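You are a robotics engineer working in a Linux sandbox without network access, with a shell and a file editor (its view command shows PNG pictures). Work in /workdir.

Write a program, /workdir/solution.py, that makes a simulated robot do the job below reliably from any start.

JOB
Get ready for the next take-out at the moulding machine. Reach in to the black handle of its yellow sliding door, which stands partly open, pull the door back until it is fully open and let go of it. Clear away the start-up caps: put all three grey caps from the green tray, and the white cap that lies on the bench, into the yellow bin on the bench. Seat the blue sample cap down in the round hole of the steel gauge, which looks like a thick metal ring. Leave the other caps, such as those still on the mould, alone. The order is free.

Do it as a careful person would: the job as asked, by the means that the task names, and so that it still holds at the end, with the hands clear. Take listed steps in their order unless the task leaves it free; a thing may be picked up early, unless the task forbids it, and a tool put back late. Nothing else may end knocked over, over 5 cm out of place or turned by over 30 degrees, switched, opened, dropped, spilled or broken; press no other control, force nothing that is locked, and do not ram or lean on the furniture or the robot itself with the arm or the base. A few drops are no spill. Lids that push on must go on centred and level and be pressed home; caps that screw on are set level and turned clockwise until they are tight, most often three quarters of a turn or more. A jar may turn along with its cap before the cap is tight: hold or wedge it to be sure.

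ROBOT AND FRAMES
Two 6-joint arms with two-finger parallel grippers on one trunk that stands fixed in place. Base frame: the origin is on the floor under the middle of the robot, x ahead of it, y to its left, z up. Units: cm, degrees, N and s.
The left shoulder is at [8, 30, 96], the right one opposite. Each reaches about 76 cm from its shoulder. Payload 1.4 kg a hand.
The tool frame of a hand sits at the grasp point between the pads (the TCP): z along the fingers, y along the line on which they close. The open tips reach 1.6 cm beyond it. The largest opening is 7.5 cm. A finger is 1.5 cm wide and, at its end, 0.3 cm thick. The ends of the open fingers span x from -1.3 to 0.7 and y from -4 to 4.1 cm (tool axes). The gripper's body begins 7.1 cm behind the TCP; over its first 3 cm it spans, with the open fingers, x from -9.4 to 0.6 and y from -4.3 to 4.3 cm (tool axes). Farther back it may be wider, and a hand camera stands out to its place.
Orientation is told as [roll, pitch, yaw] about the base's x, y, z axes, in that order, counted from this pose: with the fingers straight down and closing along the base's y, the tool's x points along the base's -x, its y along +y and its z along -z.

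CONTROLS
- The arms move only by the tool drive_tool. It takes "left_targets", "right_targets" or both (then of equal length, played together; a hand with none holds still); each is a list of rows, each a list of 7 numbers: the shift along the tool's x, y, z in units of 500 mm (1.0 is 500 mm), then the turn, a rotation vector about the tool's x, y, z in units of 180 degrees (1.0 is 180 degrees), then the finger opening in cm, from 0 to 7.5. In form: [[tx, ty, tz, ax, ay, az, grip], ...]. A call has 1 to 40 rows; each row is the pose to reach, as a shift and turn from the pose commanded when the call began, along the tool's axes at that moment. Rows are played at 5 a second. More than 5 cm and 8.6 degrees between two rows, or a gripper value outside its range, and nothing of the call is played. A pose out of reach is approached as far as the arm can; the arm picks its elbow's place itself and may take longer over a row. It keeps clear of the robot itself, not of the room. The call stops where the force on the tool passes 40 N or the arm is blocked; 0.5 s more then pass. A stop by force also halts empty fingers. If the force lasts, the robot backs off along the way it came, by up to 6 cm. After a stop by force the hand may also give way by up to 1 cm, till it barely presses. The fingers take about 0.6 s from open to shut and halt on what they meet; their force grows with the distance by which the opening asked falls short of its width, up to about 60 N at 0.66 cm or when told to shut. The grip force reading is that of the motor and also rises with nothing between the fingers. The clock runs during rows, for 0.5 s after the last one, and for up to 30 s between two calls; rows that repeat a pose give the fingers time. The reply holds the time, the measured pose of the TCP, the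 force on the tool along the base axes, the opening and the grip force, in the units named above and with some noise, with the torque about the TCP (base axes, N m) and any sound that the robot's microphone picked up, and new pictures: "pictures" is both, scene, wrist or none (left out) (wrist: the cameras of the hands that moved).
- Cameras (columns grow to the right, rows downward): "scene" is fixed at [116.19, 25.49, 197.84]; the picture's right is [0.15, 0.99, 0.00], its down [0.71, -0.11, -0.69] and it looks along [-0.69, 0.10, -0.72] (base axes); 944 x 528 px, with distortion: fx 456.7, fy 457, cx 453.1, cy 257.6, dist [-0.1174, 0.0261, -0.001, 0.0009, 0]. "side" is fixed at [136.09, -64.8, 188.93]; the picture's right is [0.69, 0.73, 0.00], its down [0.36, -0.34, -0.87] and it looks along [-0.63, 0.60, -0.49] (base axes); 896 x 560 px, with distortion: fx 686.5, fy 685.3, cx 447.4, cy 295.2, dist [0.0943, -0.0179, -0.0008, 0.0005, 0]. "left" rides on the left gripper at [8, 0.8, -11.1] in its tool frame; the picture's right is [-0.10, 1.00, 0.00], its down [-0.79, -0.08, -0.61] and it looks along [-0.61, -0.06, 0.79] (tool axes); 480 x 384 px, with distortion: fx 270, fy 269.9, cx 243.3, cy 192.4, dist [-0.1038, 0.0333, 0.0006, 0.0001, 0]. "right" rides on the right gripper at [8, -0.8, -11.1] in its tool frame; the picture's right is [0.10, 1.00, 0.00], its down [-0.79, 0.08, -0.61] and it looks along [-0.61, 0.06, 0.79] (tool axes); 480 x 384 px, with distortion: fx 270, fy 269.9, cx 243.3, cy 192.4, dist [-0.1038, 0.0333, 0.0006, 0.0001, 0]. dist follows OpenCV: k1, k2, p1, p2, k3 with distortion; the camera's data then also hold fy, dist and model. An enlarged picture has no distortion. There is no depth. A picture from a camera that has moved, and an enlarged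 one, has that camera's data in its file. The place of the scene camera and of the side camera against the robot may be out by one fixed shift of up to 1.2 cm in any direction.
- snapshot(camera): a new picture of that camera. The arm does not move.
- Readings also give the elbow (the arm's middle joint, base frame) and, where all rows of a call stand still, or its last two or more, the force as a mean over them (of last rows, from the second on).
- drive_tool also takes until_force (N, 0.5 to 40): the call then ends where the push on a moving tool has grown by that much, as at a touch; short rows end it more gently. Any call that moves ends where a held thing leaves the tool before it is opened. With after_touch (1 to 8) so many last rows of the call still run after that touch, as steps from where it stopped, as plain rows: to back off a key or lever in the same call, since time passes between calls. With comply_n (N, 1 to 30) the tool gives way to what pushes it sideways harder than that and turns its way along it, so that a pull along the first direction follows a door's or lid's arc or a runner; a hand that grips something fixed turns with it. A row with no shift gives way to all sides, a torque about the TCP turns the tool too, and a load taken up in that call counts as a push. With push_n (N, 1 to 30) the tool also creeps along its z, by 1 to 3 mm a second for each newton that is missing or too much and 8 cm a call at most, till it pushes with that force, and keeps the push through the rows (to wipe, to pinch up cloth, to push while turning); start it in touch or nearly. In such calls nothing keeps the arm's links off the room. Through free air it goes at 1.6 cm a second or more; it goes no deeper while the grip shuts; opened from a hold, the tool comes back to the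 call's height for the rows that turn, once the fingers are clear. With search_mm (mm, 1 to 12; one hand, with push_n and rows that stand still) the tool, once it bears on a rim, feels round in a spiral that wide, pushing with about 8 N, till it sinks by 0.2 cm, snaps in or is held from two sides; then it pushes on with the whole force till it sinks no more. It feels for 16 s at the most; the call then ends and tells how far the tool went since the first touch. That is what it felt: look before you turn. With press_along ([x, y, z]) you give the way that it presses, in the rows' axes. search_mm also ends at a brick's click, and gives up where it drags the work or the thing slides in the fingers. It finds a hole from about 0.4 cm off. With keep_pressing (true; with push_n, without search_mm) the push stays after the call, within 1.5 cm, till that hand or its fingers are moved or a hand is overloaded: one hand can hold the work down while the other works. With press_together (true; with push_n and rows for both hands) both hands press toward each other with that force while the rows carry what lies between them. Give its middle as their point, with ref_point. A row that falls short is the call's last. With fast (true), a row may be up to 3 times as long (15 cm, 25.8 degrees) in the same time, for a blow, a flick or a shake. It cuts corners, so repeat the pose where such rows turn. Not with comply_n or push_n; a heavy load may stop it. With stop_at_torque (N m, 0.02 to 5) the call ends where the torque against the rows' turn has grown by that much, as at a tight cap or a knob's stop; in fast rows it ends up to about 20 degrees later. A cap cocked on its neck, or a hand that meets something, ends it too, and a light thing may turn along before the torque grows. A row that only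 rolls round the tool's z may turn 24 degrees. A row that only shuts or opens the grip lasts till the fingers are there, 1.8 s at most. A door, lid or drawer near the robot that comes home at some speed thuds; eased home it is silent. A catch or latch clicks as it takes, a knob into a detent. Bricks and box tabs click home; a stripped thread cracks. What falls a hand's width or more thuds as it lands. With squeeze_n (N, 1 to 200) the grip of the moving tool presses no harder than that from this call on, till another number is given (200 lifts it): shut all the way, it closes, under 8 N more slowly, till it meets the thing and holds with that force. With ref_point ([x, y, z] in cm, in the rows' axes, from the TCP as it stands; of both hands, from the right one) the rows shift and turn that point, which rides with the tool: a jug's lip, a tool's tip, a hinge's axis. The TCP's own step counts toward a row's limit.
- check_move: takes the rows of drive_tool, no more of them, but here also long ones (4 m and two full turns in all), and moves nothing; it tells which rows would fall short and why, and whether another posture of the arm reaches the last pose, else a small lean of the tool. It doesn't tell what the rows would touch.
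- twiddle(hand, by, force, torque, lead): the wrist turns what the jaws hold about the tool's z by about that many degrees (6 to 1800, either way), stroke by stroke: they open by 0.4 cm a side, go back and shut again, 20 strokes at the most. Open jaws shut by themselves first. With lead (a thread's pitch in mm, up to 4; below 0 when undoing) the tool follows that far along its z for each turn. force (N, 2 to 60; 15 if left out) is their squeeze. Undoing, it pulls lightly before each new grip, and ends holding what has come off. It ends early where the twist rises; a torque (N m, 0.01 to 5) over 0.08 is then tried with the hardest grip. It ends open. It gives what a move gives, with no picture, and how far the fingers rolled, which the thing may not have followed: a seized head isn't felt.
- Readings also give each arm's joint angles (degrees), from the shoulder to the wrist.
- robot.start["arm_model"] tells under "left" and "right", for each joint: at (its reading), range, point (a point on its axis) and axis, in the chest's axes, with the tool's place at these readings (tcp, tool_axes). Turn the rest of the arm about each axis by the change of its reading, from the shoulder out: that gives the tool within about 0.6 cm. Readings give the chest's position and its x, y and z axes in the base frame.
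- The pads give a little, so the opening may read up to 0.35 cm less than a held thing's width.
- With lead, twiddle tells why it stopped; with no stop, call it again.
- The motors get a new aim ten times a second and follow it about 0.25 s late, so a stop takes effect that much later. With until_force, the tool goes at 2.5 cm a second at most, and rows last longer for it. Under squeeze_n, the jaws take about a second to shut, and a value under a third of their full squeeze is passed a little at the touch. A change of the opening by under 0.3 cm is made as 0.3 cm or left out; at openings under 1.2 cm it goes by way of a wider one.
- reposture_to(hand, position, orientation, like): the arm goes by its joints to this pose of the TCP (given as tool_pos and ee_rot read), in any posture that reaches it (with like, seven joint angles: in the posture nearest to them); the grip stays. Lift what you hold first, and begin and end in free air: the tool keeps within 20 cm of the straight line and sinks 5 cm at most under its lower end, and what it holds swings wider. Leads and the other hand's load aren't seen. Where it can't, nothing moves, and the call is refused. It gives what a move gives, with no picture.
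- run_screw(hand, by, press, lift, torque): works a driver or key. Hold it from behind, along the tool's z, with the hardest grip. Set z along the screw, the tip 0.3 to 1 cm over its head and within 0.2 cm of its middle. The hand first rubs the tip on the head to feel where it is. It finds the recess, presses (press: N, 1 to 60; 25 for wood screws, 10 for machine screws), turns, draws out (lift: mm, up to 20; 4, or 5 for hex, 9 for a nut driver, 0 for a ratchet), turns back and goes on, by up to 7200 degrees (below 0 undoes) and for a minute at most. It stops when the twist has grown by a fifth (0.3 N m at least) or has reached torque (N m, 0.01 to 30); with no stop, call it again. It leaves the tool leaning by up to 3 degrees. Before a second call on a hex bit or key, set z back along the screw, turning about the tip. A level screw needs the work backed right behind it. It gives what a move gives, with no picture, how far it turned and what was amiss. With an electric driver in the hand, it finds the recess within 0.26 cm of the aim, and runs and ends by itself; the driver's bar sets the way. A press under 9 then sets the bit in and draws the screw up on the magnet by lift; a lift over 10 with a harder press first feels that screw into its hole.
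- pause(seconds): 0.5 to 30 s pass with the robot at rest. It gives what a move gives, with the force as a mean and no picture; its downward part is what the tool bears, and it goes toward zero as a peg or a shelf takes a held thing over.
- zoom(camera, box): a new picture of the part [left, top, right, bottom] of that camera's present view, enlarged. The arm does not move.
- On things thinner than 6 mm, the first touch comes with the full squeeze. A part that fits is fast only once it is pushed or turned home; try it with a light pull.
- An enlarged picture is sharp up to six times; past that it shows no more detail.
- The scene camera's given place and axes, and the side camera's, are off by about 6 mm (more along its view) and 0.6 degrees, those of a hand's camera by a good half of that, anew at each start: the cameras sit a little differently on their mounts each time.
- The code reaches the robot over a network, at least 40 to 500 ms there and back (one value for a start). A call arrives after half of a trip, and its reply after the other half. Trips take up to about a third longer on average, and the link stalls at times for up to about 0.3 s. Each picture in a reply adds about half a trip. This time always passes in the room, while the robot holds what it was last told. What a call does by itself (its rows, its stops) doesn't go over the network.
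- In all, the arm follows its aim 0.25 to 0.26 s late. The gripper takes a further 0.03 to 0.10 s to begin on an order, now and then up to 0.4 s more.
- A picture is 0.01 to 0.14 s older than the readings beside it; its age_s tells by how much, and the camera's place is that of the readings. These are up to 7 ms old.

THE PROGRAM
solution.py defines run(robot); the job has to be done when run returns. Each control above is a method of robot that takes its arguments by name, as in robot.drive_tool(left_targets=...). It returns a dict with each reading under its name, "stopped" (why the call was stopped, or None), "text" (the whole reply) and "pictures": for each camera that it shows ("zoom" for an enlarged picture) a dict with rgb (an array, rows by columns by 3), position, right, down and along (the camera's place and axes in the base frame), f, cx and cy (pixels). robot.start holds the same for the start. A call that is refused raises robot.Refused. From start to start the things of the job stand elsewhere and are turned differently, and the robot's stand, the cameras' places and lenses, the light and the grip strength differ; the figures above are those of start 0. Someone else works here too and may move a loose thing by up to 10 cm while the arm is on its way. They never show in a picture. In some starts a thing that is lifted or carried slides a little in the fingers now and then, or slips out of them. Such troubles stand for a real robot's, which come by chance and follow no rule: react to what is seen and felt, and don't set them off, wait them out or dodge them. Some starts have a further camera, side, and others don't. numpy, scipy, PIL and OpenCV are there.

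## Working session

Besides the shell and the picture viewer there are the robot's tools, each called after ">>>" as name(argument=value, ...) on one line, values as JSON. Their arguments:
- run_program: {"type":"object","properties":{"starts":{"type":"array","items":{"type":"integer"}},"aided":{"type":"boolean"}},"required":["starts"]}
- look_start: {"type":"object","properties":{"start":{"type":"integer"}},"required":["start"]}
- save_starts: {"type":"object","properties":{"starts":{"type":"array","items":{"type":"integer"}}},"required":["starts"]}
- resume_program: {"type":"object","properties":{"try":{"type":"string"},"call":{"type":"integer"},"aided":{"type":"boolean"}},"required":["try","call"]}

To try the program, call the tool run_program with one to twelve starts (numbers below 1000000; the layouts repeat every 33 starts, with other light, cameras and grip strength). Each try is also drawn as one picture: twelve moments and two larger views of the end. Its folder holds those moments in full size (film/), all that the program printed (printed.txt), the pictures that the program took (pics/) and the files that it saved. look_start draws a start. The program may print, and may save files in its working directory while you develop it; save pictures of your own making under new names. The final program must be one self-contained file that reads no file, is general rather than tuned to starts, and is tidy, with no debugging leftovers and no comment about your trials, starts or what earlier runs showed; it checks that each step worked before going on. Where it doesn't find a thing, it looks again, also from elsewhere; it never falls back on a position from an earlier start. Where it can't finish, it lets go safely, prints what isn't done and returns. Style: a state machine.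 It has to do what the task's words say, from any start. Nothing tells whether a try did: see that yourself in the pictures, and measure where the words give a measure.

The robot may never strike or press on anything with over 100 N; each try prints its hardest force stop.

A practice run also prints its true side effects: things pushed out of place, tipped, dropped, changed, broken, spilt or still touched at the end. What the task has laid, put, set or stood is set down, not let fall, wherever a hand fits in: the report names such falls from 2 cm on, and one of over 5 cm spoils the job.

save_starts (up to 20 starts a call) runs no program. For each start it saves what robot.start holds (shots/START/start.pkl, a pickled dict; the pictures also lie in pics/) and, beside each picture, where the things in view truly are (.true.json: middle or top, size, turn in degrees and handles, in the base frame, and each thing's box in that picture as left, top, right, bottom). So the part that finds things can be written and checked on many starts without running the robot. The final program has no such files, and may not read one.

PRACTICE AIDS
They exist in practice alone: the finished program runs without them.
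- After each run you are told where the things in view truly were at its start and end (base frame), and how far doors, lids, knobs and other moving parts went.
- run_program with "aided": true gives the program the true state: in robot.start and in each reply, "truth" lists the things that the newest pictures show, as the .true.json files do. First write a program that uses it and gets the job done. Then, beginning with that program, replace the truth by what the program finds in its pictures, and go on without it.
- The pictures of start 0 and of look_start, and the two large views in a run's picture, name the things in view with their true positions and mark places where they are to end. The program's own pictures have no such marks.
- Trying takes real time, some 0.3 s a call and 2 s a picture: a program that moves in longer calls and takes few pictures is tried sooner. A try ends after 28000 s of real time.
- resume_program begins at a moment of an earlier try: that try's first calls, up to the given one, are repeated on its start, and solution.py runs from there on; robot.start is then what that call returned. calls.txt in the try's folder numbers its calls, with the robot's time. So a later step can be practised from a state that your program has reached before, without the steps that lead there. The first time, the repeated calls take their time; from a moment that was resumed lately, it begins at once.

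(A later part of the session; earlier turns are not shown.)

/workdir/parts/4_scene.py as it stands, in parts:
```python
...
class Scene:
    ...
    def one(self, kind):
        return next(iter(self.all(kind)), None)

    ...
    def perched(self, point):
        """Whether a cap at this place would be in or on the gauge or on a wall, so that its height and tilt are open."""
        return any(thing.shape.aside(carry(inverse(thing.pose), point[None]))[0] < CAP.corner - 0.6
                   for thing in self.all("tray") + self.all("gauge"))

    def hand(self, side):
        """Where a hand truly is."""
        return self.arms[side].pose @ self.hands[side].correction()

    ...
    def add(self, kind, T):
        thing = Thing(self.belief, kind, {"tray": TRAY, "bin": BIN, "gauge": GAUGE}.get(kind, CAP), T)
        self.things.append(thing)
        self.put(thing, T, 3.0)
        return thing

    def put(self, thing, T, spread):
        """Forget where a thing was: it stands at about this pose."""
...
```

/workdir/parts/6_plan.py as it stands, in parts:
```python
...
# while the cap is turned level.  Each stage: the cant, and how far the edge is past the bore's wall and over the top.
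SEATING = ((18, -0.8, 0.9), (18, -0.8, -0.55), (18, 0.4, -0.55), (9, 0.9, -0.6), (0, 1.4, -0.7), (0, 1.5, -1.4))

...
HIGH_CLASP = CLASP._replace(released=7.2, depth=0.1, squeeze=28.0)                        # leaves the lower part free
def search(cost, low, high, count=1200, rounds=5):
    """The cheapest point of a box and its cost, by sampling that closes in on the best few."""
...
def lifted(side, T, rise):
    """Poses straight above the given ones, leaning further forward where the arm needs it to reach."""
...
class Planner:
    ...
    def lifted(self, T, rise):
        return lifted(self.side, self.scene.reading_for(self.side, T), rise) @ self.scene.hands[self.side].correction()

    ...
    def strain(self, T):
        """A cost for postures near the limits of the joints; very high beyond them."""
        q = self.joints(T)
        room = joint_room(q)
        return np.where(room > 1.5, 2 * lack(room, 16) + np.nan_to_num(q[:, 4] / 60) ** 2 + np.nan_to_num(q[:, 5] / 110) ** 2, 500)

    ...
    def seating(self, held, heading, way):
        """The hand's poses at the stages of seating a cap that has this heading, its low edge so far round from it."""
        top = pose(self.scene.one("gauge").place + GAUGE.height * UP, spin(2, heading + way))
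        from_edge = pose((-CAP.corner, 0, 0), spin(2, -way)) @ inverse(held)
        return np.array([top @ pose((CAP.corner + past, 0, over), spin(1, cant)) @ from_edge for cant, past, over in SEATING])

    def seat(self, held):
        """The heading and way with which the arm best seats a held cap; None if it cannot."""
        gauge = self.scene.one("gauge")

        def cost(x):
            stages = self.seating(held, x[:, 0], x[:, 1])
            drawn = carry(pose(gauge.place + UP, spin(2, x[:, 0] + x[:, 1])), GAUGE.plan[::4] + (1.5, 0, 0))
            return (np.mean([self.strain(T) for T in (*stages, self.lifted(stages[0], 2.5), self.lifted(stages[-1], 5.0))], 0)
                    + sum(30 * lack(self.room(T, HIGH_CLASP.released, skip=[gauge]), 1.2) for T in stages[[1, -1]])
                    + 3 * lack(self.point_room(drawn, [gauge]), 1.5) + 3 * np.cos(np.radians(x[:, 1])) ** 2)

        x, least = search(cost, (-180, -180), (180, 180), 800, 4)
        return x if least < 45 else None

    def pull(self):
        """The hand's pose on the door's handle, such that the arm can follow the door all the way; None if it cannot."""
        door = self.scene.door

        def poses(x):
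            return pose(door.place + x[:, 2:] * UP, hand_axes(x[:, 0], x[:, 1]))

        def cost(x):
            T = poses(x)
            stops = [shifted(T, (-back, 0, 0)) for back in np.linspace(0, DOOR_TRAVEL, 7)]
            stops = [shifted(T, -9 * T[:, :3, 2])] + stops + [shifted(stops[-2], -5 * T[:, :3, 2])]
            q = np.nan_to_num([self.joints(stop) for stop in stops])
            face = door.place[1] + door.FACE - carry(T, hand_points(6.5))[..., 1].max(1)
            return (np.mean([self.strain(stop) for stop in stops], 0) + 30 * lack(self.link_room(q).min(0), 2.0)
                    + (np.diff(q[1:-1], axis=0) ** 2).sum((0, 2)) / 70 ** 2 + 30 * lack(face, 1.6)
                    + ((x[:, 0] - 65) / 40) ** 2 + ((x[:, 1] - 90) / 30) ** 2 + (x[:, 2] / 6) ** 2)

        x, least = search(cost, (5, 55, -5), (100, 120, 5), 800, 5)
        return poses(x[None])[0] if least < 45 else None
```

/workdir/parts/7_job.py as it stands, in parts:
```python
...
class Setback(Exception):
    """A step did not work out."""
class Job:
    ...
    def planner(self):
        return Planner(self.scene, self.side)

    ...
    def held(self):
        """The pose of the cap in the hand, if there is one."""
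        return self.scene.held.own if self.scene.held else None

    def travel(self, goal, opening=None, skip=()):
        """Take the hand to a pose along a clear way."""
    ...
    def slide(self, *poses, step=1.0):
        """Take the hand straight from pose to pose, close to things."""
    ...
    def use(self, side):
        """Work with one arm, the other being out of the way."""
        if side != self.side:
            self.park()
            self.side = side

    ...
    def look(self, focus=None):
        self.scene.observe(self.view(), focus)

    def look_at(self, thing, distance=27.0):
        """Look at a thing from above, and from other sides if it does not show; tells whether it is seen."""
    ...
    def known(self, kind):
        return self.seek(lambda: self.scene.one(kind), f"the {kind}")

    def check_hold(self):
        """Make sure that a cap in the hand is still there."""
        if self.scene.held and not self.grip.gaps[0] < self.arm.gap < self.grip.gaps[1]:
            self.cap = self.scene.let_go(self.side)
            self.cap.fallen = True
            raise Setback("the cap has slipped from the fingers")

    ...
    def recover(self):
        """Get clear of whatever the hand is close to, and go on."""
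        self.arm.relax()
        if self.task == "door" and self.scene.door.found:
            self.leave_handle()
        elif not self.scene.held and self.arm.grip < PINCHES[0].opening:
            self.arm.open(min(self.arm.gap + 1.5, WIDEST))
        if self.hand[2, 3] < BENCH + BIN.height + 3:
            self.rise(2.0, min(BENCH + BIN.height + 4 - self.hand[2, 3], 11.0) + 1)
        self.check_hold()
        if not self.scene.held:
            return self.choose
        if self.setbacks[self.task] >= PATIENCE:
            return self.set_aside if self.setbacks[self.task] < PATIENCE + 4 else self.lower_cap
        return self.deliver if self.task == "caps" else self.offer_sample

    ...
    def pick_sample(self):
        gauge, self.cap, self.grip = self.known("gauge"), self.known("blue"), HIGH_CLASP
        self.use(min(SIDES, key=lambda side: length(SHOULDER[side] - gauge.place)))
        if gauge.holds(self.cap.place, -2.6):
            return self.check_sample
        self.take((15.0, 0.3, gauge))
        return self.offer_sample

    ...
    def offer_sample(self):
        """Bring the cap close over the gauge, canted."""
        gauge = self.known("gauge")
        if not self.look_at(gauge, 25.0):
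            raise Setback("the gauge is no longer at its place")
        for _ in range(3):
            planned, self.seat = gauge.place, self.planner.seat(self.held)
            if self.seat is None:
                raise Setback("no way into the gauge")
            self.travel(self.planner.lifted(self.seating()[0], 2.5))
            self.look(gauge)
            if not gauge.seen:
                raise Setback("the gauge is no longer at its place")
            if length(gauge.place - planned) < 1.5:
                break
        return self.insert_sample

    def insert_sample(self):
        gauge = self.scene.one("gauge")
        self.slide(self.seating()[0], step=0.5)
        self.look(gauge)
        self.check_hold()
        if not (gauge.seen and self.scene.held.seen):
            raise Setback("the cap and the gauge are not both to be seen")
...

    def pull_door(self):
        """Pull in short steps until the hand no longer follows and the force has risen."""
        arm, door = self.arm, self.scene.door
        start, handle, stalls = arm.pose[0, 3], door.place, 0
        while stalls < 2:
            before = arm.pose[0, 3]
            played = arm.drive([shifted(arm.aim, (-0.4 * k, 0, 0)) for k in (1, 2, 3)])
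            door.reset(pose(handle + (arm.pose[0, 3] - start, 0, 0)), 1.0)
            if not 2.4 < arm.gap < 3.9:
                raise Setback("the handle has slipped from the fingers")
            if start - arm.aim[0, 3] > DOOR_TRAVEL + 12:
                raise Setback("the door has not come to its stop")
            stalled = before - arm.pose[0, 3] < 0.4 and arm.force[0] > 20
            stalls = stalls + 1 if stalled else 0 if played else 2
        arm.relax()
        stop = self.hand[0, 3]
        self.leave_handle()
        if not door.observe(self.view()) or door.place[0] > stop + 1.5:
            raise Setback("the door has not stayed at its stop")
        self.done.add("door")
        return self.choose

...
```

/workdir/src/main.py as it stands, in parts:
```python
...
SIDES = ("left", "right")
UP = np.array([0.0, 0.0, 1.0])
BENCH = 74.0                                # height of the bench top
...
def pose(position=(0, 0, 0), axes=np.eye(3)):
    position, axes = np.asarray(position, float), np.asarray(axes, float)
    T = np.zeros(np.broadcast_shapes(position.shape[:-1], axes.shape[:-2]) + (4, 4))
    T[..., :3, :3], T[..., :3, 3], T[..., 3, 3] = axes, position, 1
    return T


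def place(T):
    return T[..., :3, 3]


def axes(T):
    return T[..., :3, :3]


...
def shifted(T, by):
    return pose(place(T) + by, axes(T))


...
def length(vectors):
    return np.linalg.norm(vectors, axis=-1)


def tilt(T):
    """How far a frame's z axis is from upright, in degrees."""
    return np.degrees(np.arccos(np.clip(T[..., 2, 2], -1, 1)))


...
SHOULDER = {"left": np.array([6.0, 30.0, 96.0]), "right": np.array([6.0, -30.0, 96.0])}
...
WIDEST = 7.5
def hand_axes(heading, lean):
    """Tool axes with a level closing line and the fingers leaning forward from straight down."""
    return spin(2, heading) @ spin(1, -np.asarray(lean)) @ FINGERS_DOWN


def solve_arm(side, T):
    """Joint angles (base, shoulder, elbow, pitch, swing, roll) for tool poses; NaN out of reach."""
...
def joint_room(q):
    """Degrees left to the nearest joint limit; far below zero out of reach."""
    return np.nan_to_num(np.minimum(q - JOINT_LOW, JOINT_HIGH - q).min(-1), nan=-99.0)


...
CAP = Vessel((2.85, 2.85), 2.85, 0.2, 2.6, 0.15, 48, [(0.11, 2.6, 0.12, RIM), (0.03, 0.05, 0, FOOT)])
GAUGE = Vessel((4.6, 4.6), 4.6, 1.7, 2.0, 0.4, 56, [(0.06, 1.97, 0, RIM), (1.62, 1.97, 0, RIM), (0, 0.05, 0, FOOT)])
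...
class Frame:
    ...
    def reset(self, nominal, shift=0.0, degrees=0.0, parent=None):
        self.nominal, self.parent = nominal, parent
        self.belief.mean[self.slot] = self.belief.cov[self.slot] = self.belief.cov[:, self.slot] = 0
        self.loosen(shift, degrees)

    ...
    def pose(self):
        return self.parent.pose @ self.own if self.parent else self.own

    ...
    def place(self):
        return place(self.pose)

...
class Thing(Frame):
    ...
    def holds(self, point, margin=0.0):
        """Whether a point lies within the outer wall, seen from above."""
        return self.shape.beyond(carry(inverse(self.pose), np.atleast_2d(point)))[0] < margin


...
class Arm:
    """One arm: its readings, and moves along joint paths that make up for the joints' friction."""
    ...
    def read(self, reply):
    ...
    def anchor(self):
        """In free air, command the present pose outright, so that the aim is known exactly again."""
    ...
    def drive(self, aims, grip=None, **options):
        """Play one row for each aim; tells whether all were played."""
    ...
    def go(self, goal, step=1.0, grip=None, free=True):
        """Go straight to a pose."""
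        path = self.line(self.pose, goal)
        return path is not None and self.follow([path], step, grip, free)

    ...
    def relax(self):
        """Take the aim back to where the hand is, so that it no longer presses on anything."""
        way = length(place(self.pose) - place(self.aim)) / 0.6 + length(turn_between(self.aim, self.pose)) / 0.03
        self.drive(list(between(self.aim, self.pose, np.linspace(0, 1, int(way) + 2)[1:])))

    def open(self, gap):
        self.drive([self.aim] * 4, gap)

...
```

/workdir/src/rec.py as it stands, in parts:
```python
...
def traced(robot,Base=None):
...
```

View /workdir/runs/014_start0/film.png

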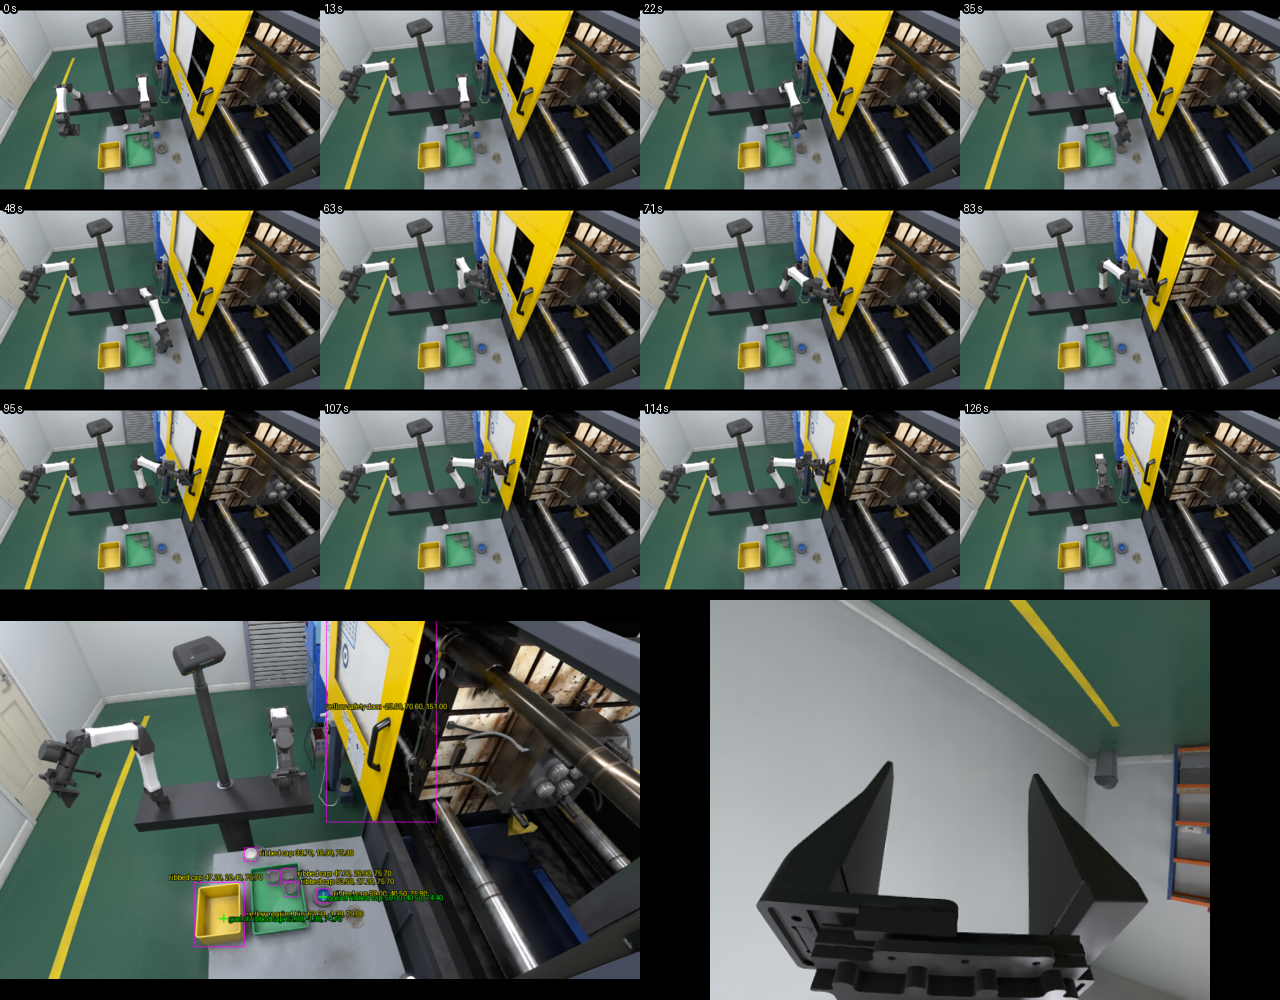

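```bash
cd /workdir && cat > /tmp/d1.py <<'EOF'
import sys,pickle,numpy as np
np.set_printoptions(precision=2,suppress=True,linewidth=200)
run,a,b=sys.argv[1],int(sys.argv[2]),int(sys.argv[3]);h=sys.argv[4] if len(sys.argv)>4 else 'left'
log=pickle.load(open(f'/workdir/runs/{run}/log.pkl','rb'))
for n,(name,kw,r) in enumerate(log):
    if a<=n<=b and 'left_tool_pos' in r:
        rows=kw.get(h+'_targets')
        print(n,name[:6],len(rows) if rows else '',np.array(r[h+'_tool_pos']),np.array(r[h+'_ee_rot']),'F',np.array(r[h+'_wrist_force']),'gap',r[h+'_finger_gap'],r[h+'_finger_force'],r.get('stopped') or '',[l for l in r['text'].split('\n') if 'sound' in l or 'heard' in l])
EOF
python3 /tmp/d1.py 014_start0 30 70 | awk 'NR<8||NR>28'; python3 /tmp/d1.py 014_start9 36 74 | awk 'NR<8||NR>26'; python3 - <<'EOF'
import pickle
for r,n in(('014_start0',27),('014_start9',33)):
    log=pickle.load(open(f'/workdir/runs/{r}/log.pkl','rb'))
    print([x for x in log[n][2]['truth'] if 'gauge' in x['name'] or x.get('centre',[0,0,0])[2]==75.8])
print(log[69][2]['text'])
EOF
```

```text
30 drive_ 5 [ 50.17  58.68 121.1 ] [ 88.2 -88.3 -31.7] F [-2.8 -2.  -0.4] gap 6.55 0.1  []
32 drive_ 12 [ 54.61  65.42 121.66] [127.7 -88.3 -71.3] F [-4.7 -3.6 -3.1] gap 6.55 0.1  []
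33 drive_ 5 [ 54.81  65.38 121.67] [119.6 -88.4 -63.6] F [-2.7 -2.4 -0.6] gap 3.28 35.9  []
34 drive_ 3 [ 54.69  65.41 121.73] [154.1 -87.8 -98.9] F [10.4  4.8  4.2] gap 3.25 35.2  []
35 drive_ 3 [ 54.61  65.36 121.75] [ 167.1  -86.5 -114.6] F [15.4  9.6  5.8] gap 3.22 33.2  []
36 drive_ 3 [ 53.78  65.31 121.8 ] [ 169.7  -86.2 -118.1] F [22.2 13.4  6.6] gap 3.22 31.9  []
37 drive_ 3 [ 52.59  65.33 121.76] [ 169.6  -86.2 -118.2] F [15.8  9.4  3.6] gap 3.22 32.5  []
59 drive_ 3 [ 26.55  65.06 121.77] [ 164.6  -87.5 -115.5] F [12.  10.7  4.3] gap 3.16 34.7  []
60 drive_ 3 [ 25.38  65.04 121.78] [ 164.1  -87.5 -115.3] F [15.2 14.2  4.1] gap 3.16 34.2  []
61 drive_ 3 [ 24.12  65.03 121.81] [ 164.9  -87.5 -116. ] F [11.9  9.7  4.8] gap 3.16 34.3  []
62 drive_ 3 [ 22.92  65.05 121.8 ] [ 164.8  -87.6 -116.1] F [11.9  9.9  4.9] gap 3.16 34.2  []
63 drive_ 3 [ 22.42  64.97 121.85] [ 165.7  -87.5 -117.6] F [19.6 12.8  5. ] gap 3.14 34.1  []
64 drive_ 3 [ 22.2   64.87 121.87] [ 167.2  -87.1 -121.3] F [26.3 14.3  5. ] gap 3.11 36.8  []
65 drive_ 3 [ 22.55  64.85 121.75] [ 176.   -86.9 -133.4] F [-2.1  3.6  0.4] gap 3.05 32.3 stopped in row 3 (left hand): the force on the tool passed its limit at 43 N (the readings are from after the stop); the commanded pose is now the measured one []
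66 drive_ 1 [ 22.62  64.84 121.74] [ 175.9  -86.9 -133.4] F [-2.1  4.2  1.3] gap 3.05 32.2  []
67 drive_ 4 [ 22.66  64.83 121.72] [ 176.9  -86.9 -134.5] F [0.1 0.5 0.1] gap 6.55 0.1  []
68 drive_ 10 [ 17.75  60.02 121.79] [ 163.8  -86.2 -119.3] F [1.2 2.3 2.7] gap 6.55 0.0  []
70 repost  [ 17.77  60.02 121.81] [ 162.7  -86.1 -118.3] F [ 0.2  0.3 -1.2] gap 6.55 0.1  []
36 drive_ 6 [ 69.03  34.69 117.36] [-175.3  -73.9 -138.9] F [-8.7  0.7 -2.5] gap 6.42 0.0  []
38 drive_ 12 [ 74.36  40.51 119.66] [-174.4  -73.4 -140.3] F [-3.1 -0.4  0.2] gap 6.42 0.1  []
39 drive_ 5 [ 74.4   40.51 119.68] [-174.5  -72.9 -140.5] F [ 2.7 -0.4  1.8] gap 3.12 39.4  []
40 drive_ 3 [ 74.23  40.2  119.73] [-175.   -71.5 -143.4] F [16.2  2.   3.9] gap 3.04 35.6  []
41 drive_ 3 [ 73.42  40.15 119.7 ] [-175.2  -71.1 -144.8] F [17.6  1.8  3.6] gap 2.99 32.8  []
42 drive_ 3 [ 72.4   40.14 119.67] [-175.3  -71.1 -145.1] F [16.2  4.   4.3] gap 2.98 32.5  []
43 drive_ 3 [ 71.24  40.17 119.66] [-175.3  -71.1 -145.2] F [17.6  3.8  4.7] gap 2.98 32.5  []
63 drive_ 3 [ 47.64  40.07 119.38] [-174.7  -72.  -145.9] F [13.1  9.6  3.1] gap 2.98 32.1  []
64 drive_ 3 [ 46.4   40.08 119.38] [-174.7  -72.1 -145.8] F [13.1  9.1  2.7] gap 2.98 32.9  []
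65 drive_ 3 [ 45.22  40.06 119.36] [-174.6  -72.2 -145.8] F [12.1  9.6  2.3] gap 2.99 33.1  []
66 drive_ 3 [ 43.99  40.07 119.35] [-174.4  -72.4 -145.7] F [12.7 10.1  2.2] gap 2.99 32.9  []
67 drive_ 3 [ 42.73  40.06 119.36] [-174.4  -72.4 -145.7] F [12.7  8.7  1.6] gap 2.99 33.5  []
68 drive_ 3 [ 42.2   40.03 119.37] [-174.5  -72.4 -145.7] F [27.1 11.9  4.6] gap 2.99 33.4  []
69 drive_ 3 [ 42.37  40.   119.34] [-175.7  -72.3 -146.1] F [-1.   3.6 -0.3] gap 2.96 31.3 stopped in row 3 (left hand): the force on the tool passed its limit at 40 N (the readings are from after the stop); the commanded pose is now the measured one []
70 drive_ 1 [ 42.36  40.01 119.32] [-175.7  -72.4 -146. ] F [-0.8  4.8 -0.2] gap 2.96 30.9  []
71 drive_ 4 [ 42.4   40.04 119.34] [-175.8  -72.3 -146. ] F [ 1.2  0.3 -0.1] gap 6.46 0.1  []
72 drive_ 10 [ 37.2   36.   117.98] [-174.5  -72.  -146. ] F [-0.9  3.5  0. ] gap 6.46 0.0  []
74 repost  [ 37.17  36.03 118.01] [-174.1  -71.9 -146.2] F [-0.4 -0.3 -0.5] gap 6.46 0.1  []
[{'name': 'ribbed cap', 'centre': [59.0, 40.5, 75.8], 'size': [5.8, 5.8, 2.6], 'yaw': 77.0, 'tilt': 0, 'foot_top_z': [74.5, 77.1]}, {'name': 'bore of the cup gauge', 'top': [59.0, 40.5, 74.4], 'size': [5.8, 5.8], 'yaw': 0.0}, {'name': 'cup gauge', 'centre': [59.0, 40.5, 75.0], 'size': [9.2, 9.2, 2.0], 'yaw': 0.0, 'tilt': 0, 'foot_top_z': [74.0, 76.0]}]
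[{'name': 'ribbed cap', 'centre': [72.3, 26.0, 75.8], 'size': [5.8, 5.8, 2.6], 'yaw': -18.0, 'tilt': 0, 'foot_top_z': [74.5, 77.1]}, {'name': 'bore of the cup gauge', 'top': [72.3, 25.9, 74.4], 'size': [5.8, 5.8], 'yaw': 0.0}, {'name': 'cup gauge', 'centre': [72.3, 25.9, 75.0], 'size': [9.2, 9.2, 2.0], 'yaw': 0.0, 'tilt': 0, 'foot_top_z': [74.0, 76.0]}]
time: 125.0
left_tool_pos: [42.37, 40.0, 119.34]
left_ee_rot: [-175.7, -72.3, -146.1]
left_wrist_force: [-1.0, 3.6, -0.3]
left_wrist_torque: [0.05, 0.11, -0.89]
left_finger_gap: 2.96
left_finger_force: 31.3
left_joint angles: [1.5, -24.1, 0.0, 138.0, -46.4, 127.7, -12.9]
left_elbow: [-2.81, 30.19, 120.1]
right_tool_pos: [27.52, -55.88, 117.67]
right_ee_rot: [0.0, -50.6, -50.7]
right_wrist_force: [0.8, -0.6, 1.4]
right_wrist_torque: [0.03, 0.02, 0.0]
right_finger_gap: 7.5
right_finger_force: 0.1
right_joint angles: [-50.1, -10.5, 0.0, 79.6, 60.4, 90.4, 0.4]
right_elbow: [4.21, -27.78, 122.01]
left joints allow a turn about the tool's z of: [100.0, -120.0]
chest position: [-0.03, -0.01, 95.99]
chest axes: [[1.0, 0.0001, 0.0001], [-0.0001, 1.0, -0.0001], [-0.0001, 0.0001, 1.0]]
stops so far: 1, the hardest at 40 N
stopped in row 3 (left hand): the force on the tool passed its limit at 40 N (the readings are from after the stop); the commanded pose is now the measured one
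```

```bash
cd /workdir && for r in 008 009 010 011; do ls runs/${r}_start0 | tr '\n' ' '; echo; grep -n "75\.[6-9]" runs/${r}_start0/printed.txt | cut -c1-220 | tail -6; done
```

```text
calls.txt film film.png log.pkl pics printed.txt solution.py 
3:[([46.9, 27.0, 75.7], 0), ([53.4, 27.2, 75.7], 0), ([58.4, 0.4, 91.1], 29), ([46.0, 38.0, 75.3], 0), ([33.7, 10.9, 75.3], 0)]
5:[([46.9, 27.0, 75.7], 0), ([53.4, 27.2, 75.7], 0), ([58.4, 0.4, 90.6], 28), ([46.0, 38.0, 75.3], 0), ([33.7, 10.9, 75.3], 0)]
8:[([46.9, 27.0, 75.7], 0), ([53.4, 27.2, 75.7], 0), ([62.8, -2.0, 75.7], 0), ([46.0, 38.0, 75.3], 0), ([33.7, 10.9, 75.3], 0)]
15:[([46.9, 27.0, 75.7], 0), ([53.4, 27.2, 75.7], 0), ([62.8, -2.0, 75.7], 0), ([46.0, 37.9, 75.3], 0), ([33.7, 10.9, 75.3], 0)]
17:[([46.9, 27.0, 75.7], 0), ([53.4, 27.2, 75.7], 0), ([62.8, -2.0, 75.7], 0), ([45.4, 37.9, 79.3], 1), ([33.7, 10.9, 75.3], 0)]
23:[([46.9, 27.0, 75.7], 0), ([53.4, 27.2, 75.7], 0), ([62.8, -2.0, 75.7], 0), ([59.0, 40.3, 79.4], 0), ([33.7, 10.9, 75.3], 0)]
calls.txt film film.png log.pkl pics printed.txt solution.py 
calls.txt film film.png log.pkl pics printed.txt solution.py 
calls.txt film film.png log.pkl pics printed.txt solution.py 
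7:[([59.0, 40.4, 75.9], 1), [59.0, 40.4, 75.0]]
15:[([59.1, 40.4, 75.9], 0), [59.0, 40.4, 75.0]]
23:[([59.1, 40.4, 75.9], 2), [59.1, 40.4, 75.0]]
```

```bash
cd /workdir && cat runs/011_start0/printed.txt | cut -c1-250 | tail -30; python3 - <<'EOF'
import pickle
for r in ('009','010','011'):
    log=pickle.load(open(f'/workdir/runs/{r}_start0/log.pkl','rb'))
    for n,e in enumerate(log):
        rep=e[-1] if isinstance(e,(tuple,list)) else e
        if isinstance(rep,dict) and rep.get('truth'):
            c=[(x['centre'],x['foot_top_z'],x['tilt']) for x in rep['truth'] if x['name']=='ribbed cap' and x['centre'][1]>36 and x['centre'][2]<76.2]
            if c:print(r,n,c)
EOF
```

```text
fine err [-0.04  0.03  0.19] q [ 0.07 -0.1  -0.26  0.46 -0.09 -0.03] F [0.1, 0.3, 2.0] 
[([59.0, 40.3, 78.0], 0), [59.0, 40.4, 75.0]]
45.2 [59.   40.38 77.66] [2.1, 0.2, 0.2] 5.63 ["left joints allow a turn about the tool's z of: [120.0, -120.0]", 'the left tool went since the first touch: [0.07, 0.09, -1.45]', 'stopped in row 3 (left hand): it sank and bears again, or is held from
[([59.0, 40.4, 75.9], 1), [59.0, 40.4, 75.0]]
up t 47.8 cmd [59.   40.38 81.66] err [-0.41 -0.11 -1.54] [-0.18  1.29  0.03] F [-0.9, -0.7, -1.7] [-0.42, 0.17, -3.17] gap 5.63 12.7  
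sync 0.8000000000000043 [-0.01  0.02  0.08] []
OFF (0, 0.2)
fine err [ 0.07  0.03 -0.05] q [-0.02  0.74 -1.36  0.92  0.13 -0.11] F [-2.3, -1.6, -0.9] 
fine err [ 0.01 -0.1   0.02] q [-0.04  0.23 -0.51  0.49 -0.26  0.15] F [-1.5, -1.1, 0.8] 
[([59.0, 40.4, 77.9], 1), [59.0, 40.4, 75.0]]
69.8 [59.08 40.24 77.46] [1.7, 1.7, 10.8] 5.63 ["left joints allow a turn about the tool's z of: [120.0, -120.0]", 'the left tool went since the first touch: [0.01, -0.01, -0.34]']
[([59.1, 40.4, 75.9], 0), [59.0, 40.4, 75.0]]
up t 72.1 cmd [59.08 40.24 81.46] err [-0.04 -0.03 -3.69] [0.05 0.21 0.04] F [-1.4, 1.2, -2.2] [-1.14, 1.08, -1.83] gap 5.63 13.2  
sync 0.8000000000000114 [0.06 0.12 0.  ] []
OFF (0.2, 0)
fine err [-0.23 -0.05 -0.56] q [-0.04  0.18  0.86 -0.54  0.14 -0.13] F [-12.1, -2.7, -0.1] 
fine err [0.01 0.   0.23] q [ 0.03  0.03 -0.6   0.67 -0.15  0.12] F [0.4, 0.0, 1.5] 
[([59.1, 40.4, 78.1], 2), [59.0, 40.4, 75.0]]
80.1 [59.13 40.46 77.62] [1.7, 0.1, -0.1] 5.63 ["left joints allow a turn about the tool's z of: [120.0, -120.0]", 'the left tool went since the first touch: [0.02, 0.07, -1.38]', 'stopped in row 3 (left hand): it sank and bears again, or is held fro
[([59.1, 40.4, 75.9], 2), [59.1, 40.4, 75.0]]
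up t 82.5 cmd [59.13 40.46 81.62] err [-0.39 -0.08 -1.31] [-0.25  1.17 -0.  ] F [0.0, -0.5, -1.8] [0.95, 0.48, -2.61] gap 5.63 13.3  
sync 0.7999999999999972 [-0.05 -0.01 -0.26] []
OFF (-0.2, -0.2)
fine err [-0.26  0.   -0.42] q [ 0.09  0.2   0.5  -0.09 -0.08 -0.11] F [14.2, 2.6, -1.4] 
fine err [-0.1   0.09  0.26] q [ 0.12 -0.31 -0.03  0.43 -0.08  0.21] F [2.4, 0.1, 2.4] 
[([58.6, 40.4, 78.2], 1), [58.7, 40.4, 75.0]]
104.9 [59.11 40.38 77.89] [2.8, 0.6, 10.9] 5.63 ["left joints allow a turn about the tool's z of: [120.0, -120.0]", 'the left tool went since the first touch: [0.09, 0.0, -0.39]']
[([58.9, 40.4, 76.8], 13), [58.8, 40.4, 75.0]]
up t 107.2 cmd [59.11 40.38 81.89] err [-1.61 -0.37 -3.79] [-0.86  4.52 -0.06] F [-4.3, -1.2, -0.2] [-5.83, -0.93, -0.62] gap 5.66 13.7  
sync 0.7999999999999972 [0.01 0.1  0.03] []
011 3 [([59.0, 40.4, 75.9], [74.5, 77.2], 1)]
011 4 [([59.0, 40.4, 75.9], [74.5, 77.2], 1)]
011 5 [([59.0, 40.4, 75.9], [74.5, 77.2], 1)]
011 9 [([59.1, 40.4, 75.9], [74.5, 77.2], 0)]
011 10 [([59.0, 40.4, 76.0], [74.7, 77.3], 0)]
011 13 [([59.1, 40.4, 75.9], [74.5, 77.3], 2)]
```

```bash
cd /workdir && cp solution.py /tmp/sol_part.py && cat > solution.py <<'EOF'
import sys; sys.path.insert(0,'/workdir/src')
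from main import *
def run(robot):
    a=Arm(robot,'left');a.anchor()
    def tell():
        r=robot.snapshot(camera='scene');print(place(a.pose),a.force,[(x['centre'],x['foot_top_z'],x['tilt']) for x in r['truth'] if 'foot_top_z' in x and x['centre'][1]>36])
    T=pose((58.9,40.6,83),hand_axes(20,8))
    a.go(T,2.0,grip=0.0);tell()
    for z in (77,75.5,74.5,73.5,72.5):
        a.go(pose((58.9,40.6,z),axes(T)),0.5,free=False);tell()
    a.go(T,1.0,free=False);tell()
EOF
```

```text
(no output)
```

>>> resume_program(try="014_start0", call=26, aided=true)

```text
start 0: the program ran to its end; ended at 59 s after 8 calls; force stops 0; side effects: none; picture: runs/015_start0/film.png
truly, at the start (base frame, cm): yellow safety door middle [6.4, 70.6, 151.0], slid to 50.0 (shut 0.0, open 82.0); ribbed cap middle [47.0, 26.9, 75.7], turned 0.0 degrees; yellow regrind bin middle [62.6, -1.3, 79.0], turned 0.0 degrees; ribbed cap middle [53.5, 27.2, 75.7], turned 40.0 degrees; ribbed cap middle [47.2, 20.4, 75.7], turned 80.0 degrees; ribbed cap middle [46.0, 38.0, 75.3], turned 68.0 degrees; bore of the cup gauge top [59.0, 40.4, 74.4], turned 0.0 degrees; ribbed cap middle [33.7, 10.9, 75.3], turned 164.0 degrees; green cap tray middle [57.0, 21.4, 75.7], turned 0.0 degrees; cup gauge middle [59.0, 40.4, 75.0], turned 0.0 degrees; left bench drawer middle [65.0, 8.3, 61.6], slid to 0.0 (shut 0.0, open 36.0)
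truly, at the end (base frame, cm): yellow safety door middle [6.4, 70.6, 151.0], slid to 50.0 (shut 0.0, open 82.0); ribbed cap middle [47.0, 26.9, 75.7], turned 0.0 degrees; yellow regrind bin middle [62.6, -1.3, 79.0], turned 0.0 degrees; ribbed cap middle [53.5, 27.2, 75.7], turned 40.0 degrees; ribbed cap middle [47.2, 20.4, 75.7], turned 80.0 degrees; ribbed cap middle [59.0, 40.5, 75.8], turned 77.0 degrees; bore of the cup gauge top [59.0, 40.5, 74.4], turned 0.0 degrees; ribbed cap middle [33.7, 10.9, 75.3], turned 164.0 degrees; cup gauge middle [59.0, 40.5, 75.0], turned 0.0 degrees; green cap tray middle [57.0, 21.4, 75.7], turned 0.0 degrees; left bench drawer middle [65.0, 8.3, 61.6], slid to 0.0 (shut 0.0, open 36.0); mould cleaner spray can middle [99.5, 60.0, 82.9], turned -95.0 degrees
truly, parts that move: yellow safety door slides from 0 (shut) to 820 (open) mm: 500 at the start, 500 to 500 on the way, 500 at the end; left bench drawer slides from 0 (shut) to 360 (open) mm: 0 at the start, 0 to 0 on the way, 0 at the end
[59.5  39.74 82.62] [-1.8  0.  -0.1] [([59.0, 40.5, 75.8], [74.5, 77.1], 0), ([59.0, 40.5, 75.0], [74.0, 76.0], 0), ([99.5, 60.0, 82.9], [74.0, 91.8], 0)]
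[59.5  39.74 82.62] [-1.8  0.  -0.1] [([59.0, 40.5, 75.8], [74.5, 77.1], 0), ([59.0, 40.5, 75.0], [74.0, 76.0], 0), ([99.5, 60.0, 82.9], [74.0, 91.8], 0)]
[59.5  39.74 82.62] [-1.8  0.  -0.1] [([59.0, 40.5, 75.8], [74.5, 77.1], 0), ([59.0, 40.5, 75.0], [74.0, 76.0], 0), ([99.5, 60.0, 82.9], [74.0, 91.8], 0)]
[59.5  39.74 82.62] [-1.8  0.  -0.1] [([59.0, 40.5, 75.8], [74.5, 77.1], 0), ([59.0, 40.5, 75.0], [74.0, 76.0], 0), ([99.5, 60.0, 82.9], [74.0, 91.8], 0)]
[59.5  39.74 82.62] [-1.8  0.  -0.1] [([59.0, 40.5, 75.8], [74.5, 77.1], 0), ([59.0, 40.5, 75.0], [74.0, 76.0], 0), ([99.5, 60.0, 82.9], [74.0, 91.8], 0)]
[59.5  39.74 82.62] [-1.8  0.  -0.1] [([59.0, 40.5, 75.8], [74.5, 77.1], 0), ([59.0, 40.5, 75.0], [74.0, 76.0], 0), ([99.5, 60.0, 82.9], [74.0, 91.8], 0)]
[59.5  39.74 82.62] [-1.8  0.  -0.1] [([59.0, 40.5, 75.8], [74.5, 77.1], 0), ([59.0, 40.5, 75.0], [74.0, 76.0], 0), ([99.5, 60.0, 82.9], [74.0, 91.8], 0)]
```

```bash
cd /workdir && sed -i 's/hand_axes(20,8)/hand_axes(10,25)/; s/58.9,40.6/58.3,40.5/g; s/,83)/,81)/; s/ and x\[.centre.\]\[1\]>36/ and 36<x["centre"][1]<45 and x["size"][0]<6/' solution.py && cat solution.py | tail -7
```

```text
    def tell():
        r=robot.snapshot(camera='scene');print(place(a.pose),a.force,[(x['centre'],x['foot_top_z'],x['tilt']) for x in r['truth'] if 'foot_top_z' in x and 36<x["centre"][1]<45 and x["size"][0]<6])
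    T=pose((58.3,40.5,81),hand_axes(10,25))
    a.go(T,2.0,grip=0.0);tell()
    for z in (77,75.5,74.5,73.5,72.5):
        a.go(pose((58.3,40.5,z),axes(T)),0.5,free=False);tell()
    a.go(T,1.0,free=False);tell()
```

>>> resume_program(try="014_start0", call=26, aided=true)

```text
start 0: the program ran to its end; ended at 74 s after 15 calls; force stops 0; side effects: none; picture: runs/016_start0/film.png
truly, at the start (base frame, cm): yellow safety door middle [6.4, 70.6, 151.0], slid to 50.0 (shut 0.0, open 82.0); ribbed cap middle [47.0, 26.9, 75.7], turned 0.0 degrees; yellow regrind bin middle [62.6, -1.3, 79.0], turned 0.0 degrees; ribbed cap middle [53.5, 27.2, 75.7], turned 40.0 degrees; ribbed cap middle [47.2, 20.4, 75.7], turned 80.0 degrees; ribbed cap middle [46.0, 38.0, 75.3], turned 68.0 degrees; bore of the cup gauge top [59.0, 40.4, 74.4], turned 0.0 degrees; ribbed cap middle [33.7, 10.9, 75.3], turned 164.0 degrees; green cap tray middle [57.0, 21.4, 75.7], turned 0.0 degrees; cup gauge middle [59.0, 40.4, 75.0], turned 0.0 degrees; left bench drawer middle [65.0, 8.3, 61.6], slid to 0.0 (shut 0.0, open 36.0)
truly, at the end (base frame, cm): yellow safety door middle [6.4, 70.6, 151.0], slid to 50.0 (shut 0.0, open 82.0); ribbed cap middle [47.0, 26.9, 75.7], turned 0.0 degrees; yellow regrind bin middle [62.6, -1.3, 79.0], turned 0.0 degrees; ribbed cap middle [53.5, 27.2, 75.7], turned 40.0 degrees; ribbed cap middle [47.2, 20.4, 75.7], turned 80.0 degrees; ribbed cap middle [59.0, 40.5, 75.8], turned 76.0 degrees; bore of the cup gauge top [59.0, 40.5, 74.4], turned 0.0 degrees; ribbed cap middle [33.7, 10.9, 75.3], turned 164.0 degrees; cup gauge middle [59.0, 40.5, 75.0], turned 0.0 degrees; green cap tray middle [57.0, 21.4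, 75.7], turned 0.0 degrees; left bench drawer middle [65.0, 8.3, 61.6], slid to 0.0 (shut 0.0, open 36.0)
truly, parts that move: yellow safety door slides from 0 (shut) to 820 (open) mm: 500 at the start, 500 to 500 on the way, 500 at the end; left bench drawer slides from 0 (shut) to 360 (open) mm: 0 at the start, 0 to 0 on the way, 0 at the end
[57.86 40.36 80.33] [ 7.9  1.5 -2.4] [([59.0, 40.5, 75.8], [74.5, 77.1], 0)]
[58.23 40.47 77.06] [-3.9 -0.7  1.9] [([59.0, 40.5, 75.8], [74.5, 77.1], 0)]
[58.26 40.45 76.12] [-0.5 -0.4  4.1] [([59.0, 40.5, 75.8], [74.5, 77.1], 0)]
[58.28 40.49 76.05] [-5.5 -1.1  7.3] [([59.0, 40.5, 75.8], [74.5, 77.1], 0)]
[58.32 40.41 75.99] [-9.2 -2.2 11.6] [([59.0, 40.5, 75.8], [74.5, 77.1], 0)]
[58.3  40.47 75.9 ] [-9.8 -2.2 14.1] [([59.0, 40.5, 75.8], [74.5, 77.1], 0)]
[58.34 40.5  80.84] [ 3.2  0.8 -2.6] [([59.0, 40.5, 75.8], [74.5, 77.1], 0)]
```

```bash
cd /workdir && python3 - <<'EOF'
def sub(f,a,b,n=1):
    s=open(f).read(); assert s.count(a)>=1,(f,a); open(f,'w').write(s.replace(a,b,n))
f='parts/6_plan.py'
sub(f,'''(0, 1.4, -0.7), (0, 1.5, -1.4))''','''(0, 1.4, -0.7), (0, 0.3, -1.45))''')
f='parts/4_scene.py'
sub(f,'''    def hand(self, side):''','''    def sample_rise(self):
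        """How far the blue cap stands above the floor of the gauge's hole; infinite unless it is in the hole."""
        gauge, blue = self.one("gauge"), self.one("blue")
        if not (gauge and blue and length((blue.place - gauge.place)[:2]) < 0.6 and tilt(blue.pose) < 7):
            return np.inf
        rise = blue.place[2] - gauge.place[2] - GAUGE.floor
        return rise if rise < GAUGE.height - GAUGE.floor - 0.5 else np.inf

    def hand(self, side):''')
f='parts/7_job.py'
sub(f,'''        gauge, self.cap, self.grip = self.known("gauge"), self.known("blue"), HIGH_CLASP
        self.use(min(SIDES, key=lambda side: length(SHOULDER[side] - gauge.place)))
        if gauge.holds(self.cap.place, -2.6):
            return self.check_sample
''','''        gauge, self.cap = self.known("gauge"), self.known("blue")
        self.use(min(SIDES, key=lambda side: length(SHOULDER[side] - gauge.place)))
        if self.scene.sample_rise() < np.inf:
            return self.press_sample
        self.grip = HIGH_CLASP._replace(depth=0.45) if self.scene.perched(self.cap.place) else HIGH_CLASP
''')
sub(f,'''        gauge = self.scene.one("gauge")
        self.slide(self.seating()[0], step=0.5)
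        self.look(gauge)
        self.check_hold()
        if not (gauge.seen and self.scene.held.seen):
            raise Setback("the cap and the gauge are not both to be seen")
        stages = self.seating()
''','''        gauge = self.scene.one("gauge")
        self.slide(self.seating()[0], step=0.5)
        self.check_hold()
        self.look(gauge)
        if not (gauge.seen and self.scene.held.seen):
            raise Setback("the cap and the gauge are not both to be seen")
        stages = self.seating()
        if length(place(stages[0] - self.hand)) > 1.0:
            raise Setback("the cap is not over the hole")
''')
sub(f,'''        gauge = self.known("gauge")
        self.look(gauge)
        if not self.look_at(gauge, 20.0):
            raise Setback("the gauge is no longer at its place")
        self.done.add("sample")
        return self.choose
''','''        gauge = self.known("gauge")
        self.look(gauge)
        if not (self.look_at(gauge, 20.0) and self.cap.seen and self.scene.sample_rise() < 0.4):
            raise Setback("the cap is not seated")
        self.done.add("sample")
        return self.choose

    def press_sample(self):
        """Push a cap that is in the hole down onto its floor with the shut fingers."""
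        goal = self.planner.press(self.cap)
        self.travel(self.planner.lifted(goal, 6.0), 0.0)
        self.look(self.cap)
        if self.scene.sample_rise() < np.inf:
            goal = self.planner.press(self.cap)
            self.slide(self.planner.lifted(goal, 3.5), shifted(goal, -2.0 * UP), step=0.5)
            self.scene.put(self.cap, self.cap.pose, 1.0)
            self.arm.relax()
            self.rise(3.0, 7.0)
        self.arm.open(WIDEST)
        return self.check_sample
''')
s=open(f).read()
a=s.index('    def pull_door(self');b=s.index('        arm.relax()\n        stop')
s=s[:a]+'''    def pull_door(self):
        """Pull in short steps until the hand no longer follows and the force has risen."""
        arm, door = self.arm, self.scene.door
        start, handle, drag, step, stops = arm.pose[0, 3], door.place, [20.0], 1.2, 0
        while stops < 2:
            before = arm.pose[0, 3]
            stops += not arm.drive([shifted(arm.aim, (-step * k / 3, 0, 0)) for k in (1, 2, 3)])
            door.reset(pose(handle + (arm.pose[0, 3] - start, 0, 0)), 1.0)
            followed = (before - arm.pose[0, 3]) / step
            if not 2.4 < arm.gap < 3.9:
                raise Setback("the handle has slipped from the fingers")
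            if joint_room(solve_arm(self.side, arm.aim)) < -1:
                raise Setback("the arm cannot follow the door any further")
            if followed < 0.45 and arm.force[0] > np.median(drag) + 13:
                break
            step = 1.2 if followed > 0.8 else 0.6
            drag += [arm.force[0]] * int(followed > 0.8)
'''+s[b:]
open(f,'w').write(s)
f='parts/6_plan.py'
sub(f,'''    def pull(self):''','''    def press(self, cap):
        """The hand's pose with the tips of the shut fingers on the floor of a cap that is seated in the gauge."""
        def poses(x):
            R = hand_axes(x[:, 0], x[:, 1])
            return pose((*cap.place[:2], BENCH + GAUGE.floor + CAP.floor) - 1.6 * R[..., 2], R)

        def cost(x):
            return self.strain(poses(x)) + self.strain(self.lifted(poses(x), 6.0)) + (x[:, 1] / 15) ** 2

        return poses(search(cost, (-90, 0), (90, 50), 300, 3)[0][None])[0]

    def pull(self):''')
EOF
python3 build.py; cat > solution.py <<'EOF'
import sys; sys.path.insert(0,'/workdir/src')
from rec import traced
def run(robot): traced(robot)
EOF
cp solution.py /tmp/sol_full.py; (python3 /tmp/p1.py 0 > /tmp/p1_0.txt & python3 /tmp/p1.py 1 > /tmp/p1_1.txt; wait); sort -n /tmp/p1_0.txt /tmp/p1_1.txt
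```

```text
0 [] [ 0.35  0.  ] 0.29 5
1 [] [ 0.18 -0.04] 0.28 5
2 [] [ 0.76 -0.31] 1.77 5
3 [] [ 0.41  0.12] 0.3 5
4 [] [ 0.11 -0.22] 1.2 5
5 ['MISS blue'] [-0.12  0.07] 0.31 5
6 [] [-0.5   0.05] 0.39 5
7 [] [-0.17 -0.03] 0.42 5
8 [] [ 0.15 -0.14] 0.34 5
9 ['MISS blue'] [-0.45 -0.33] 0.34 5
10 [] [ 0.16  0.18] 0.3 5
11 ['MISS blue'] [ 0.06 -0.11] 0.41 5
12 [] [-0.17  0.01] 0.28 5
13 ['MISS blue'] [ 0.23 -0.07] 0.57 4
14 [] [ 0.39  0.22] 0.26 5
15 [] [ 0.29  0.21] 0.27 5
16 ['MISS blue'] [ 0.1   0.06] 0.2 5
17 [] [ 0.22  0.03] 0.62 5
18 [] [ 0.62 -0.35] 0.43 5
19 ['FALSE plain [ 33.11 -32.88]'] [-0.03  0.52] 1.24 5
20 [] [ 0.3  -0.26] 0.46 5
21 [] [ 0.28  0.29] 0.39 5
22 [] [ 0.39  0.16] 0.59 5
23 [] [-0.09 -0.02] 0.27 5
24 [] [ 0.27 -0.45] 0.36 5
25 ['MISS blue'] [ 0.35 -0.56] 0.47 5
26 ['MISS blue'] [ 0.52 -0.06] 0.27 5
27 ['MISS blue', 'MISS plain', 'MISS plain'] [ 0.07 -0.42] 0.41 5
28 ['FALSE plain [ 24.7   54.77]'] [ 0.1  -0.22] 0.36 5
29 [] [-0.61  0.28] 0.26 5
30 [] [-0.1  -0.01] 0.27 5
31 [] [-0.28  0.13] 0.28 5
32 [] [-0.08 -0.22] 0.34 6
```

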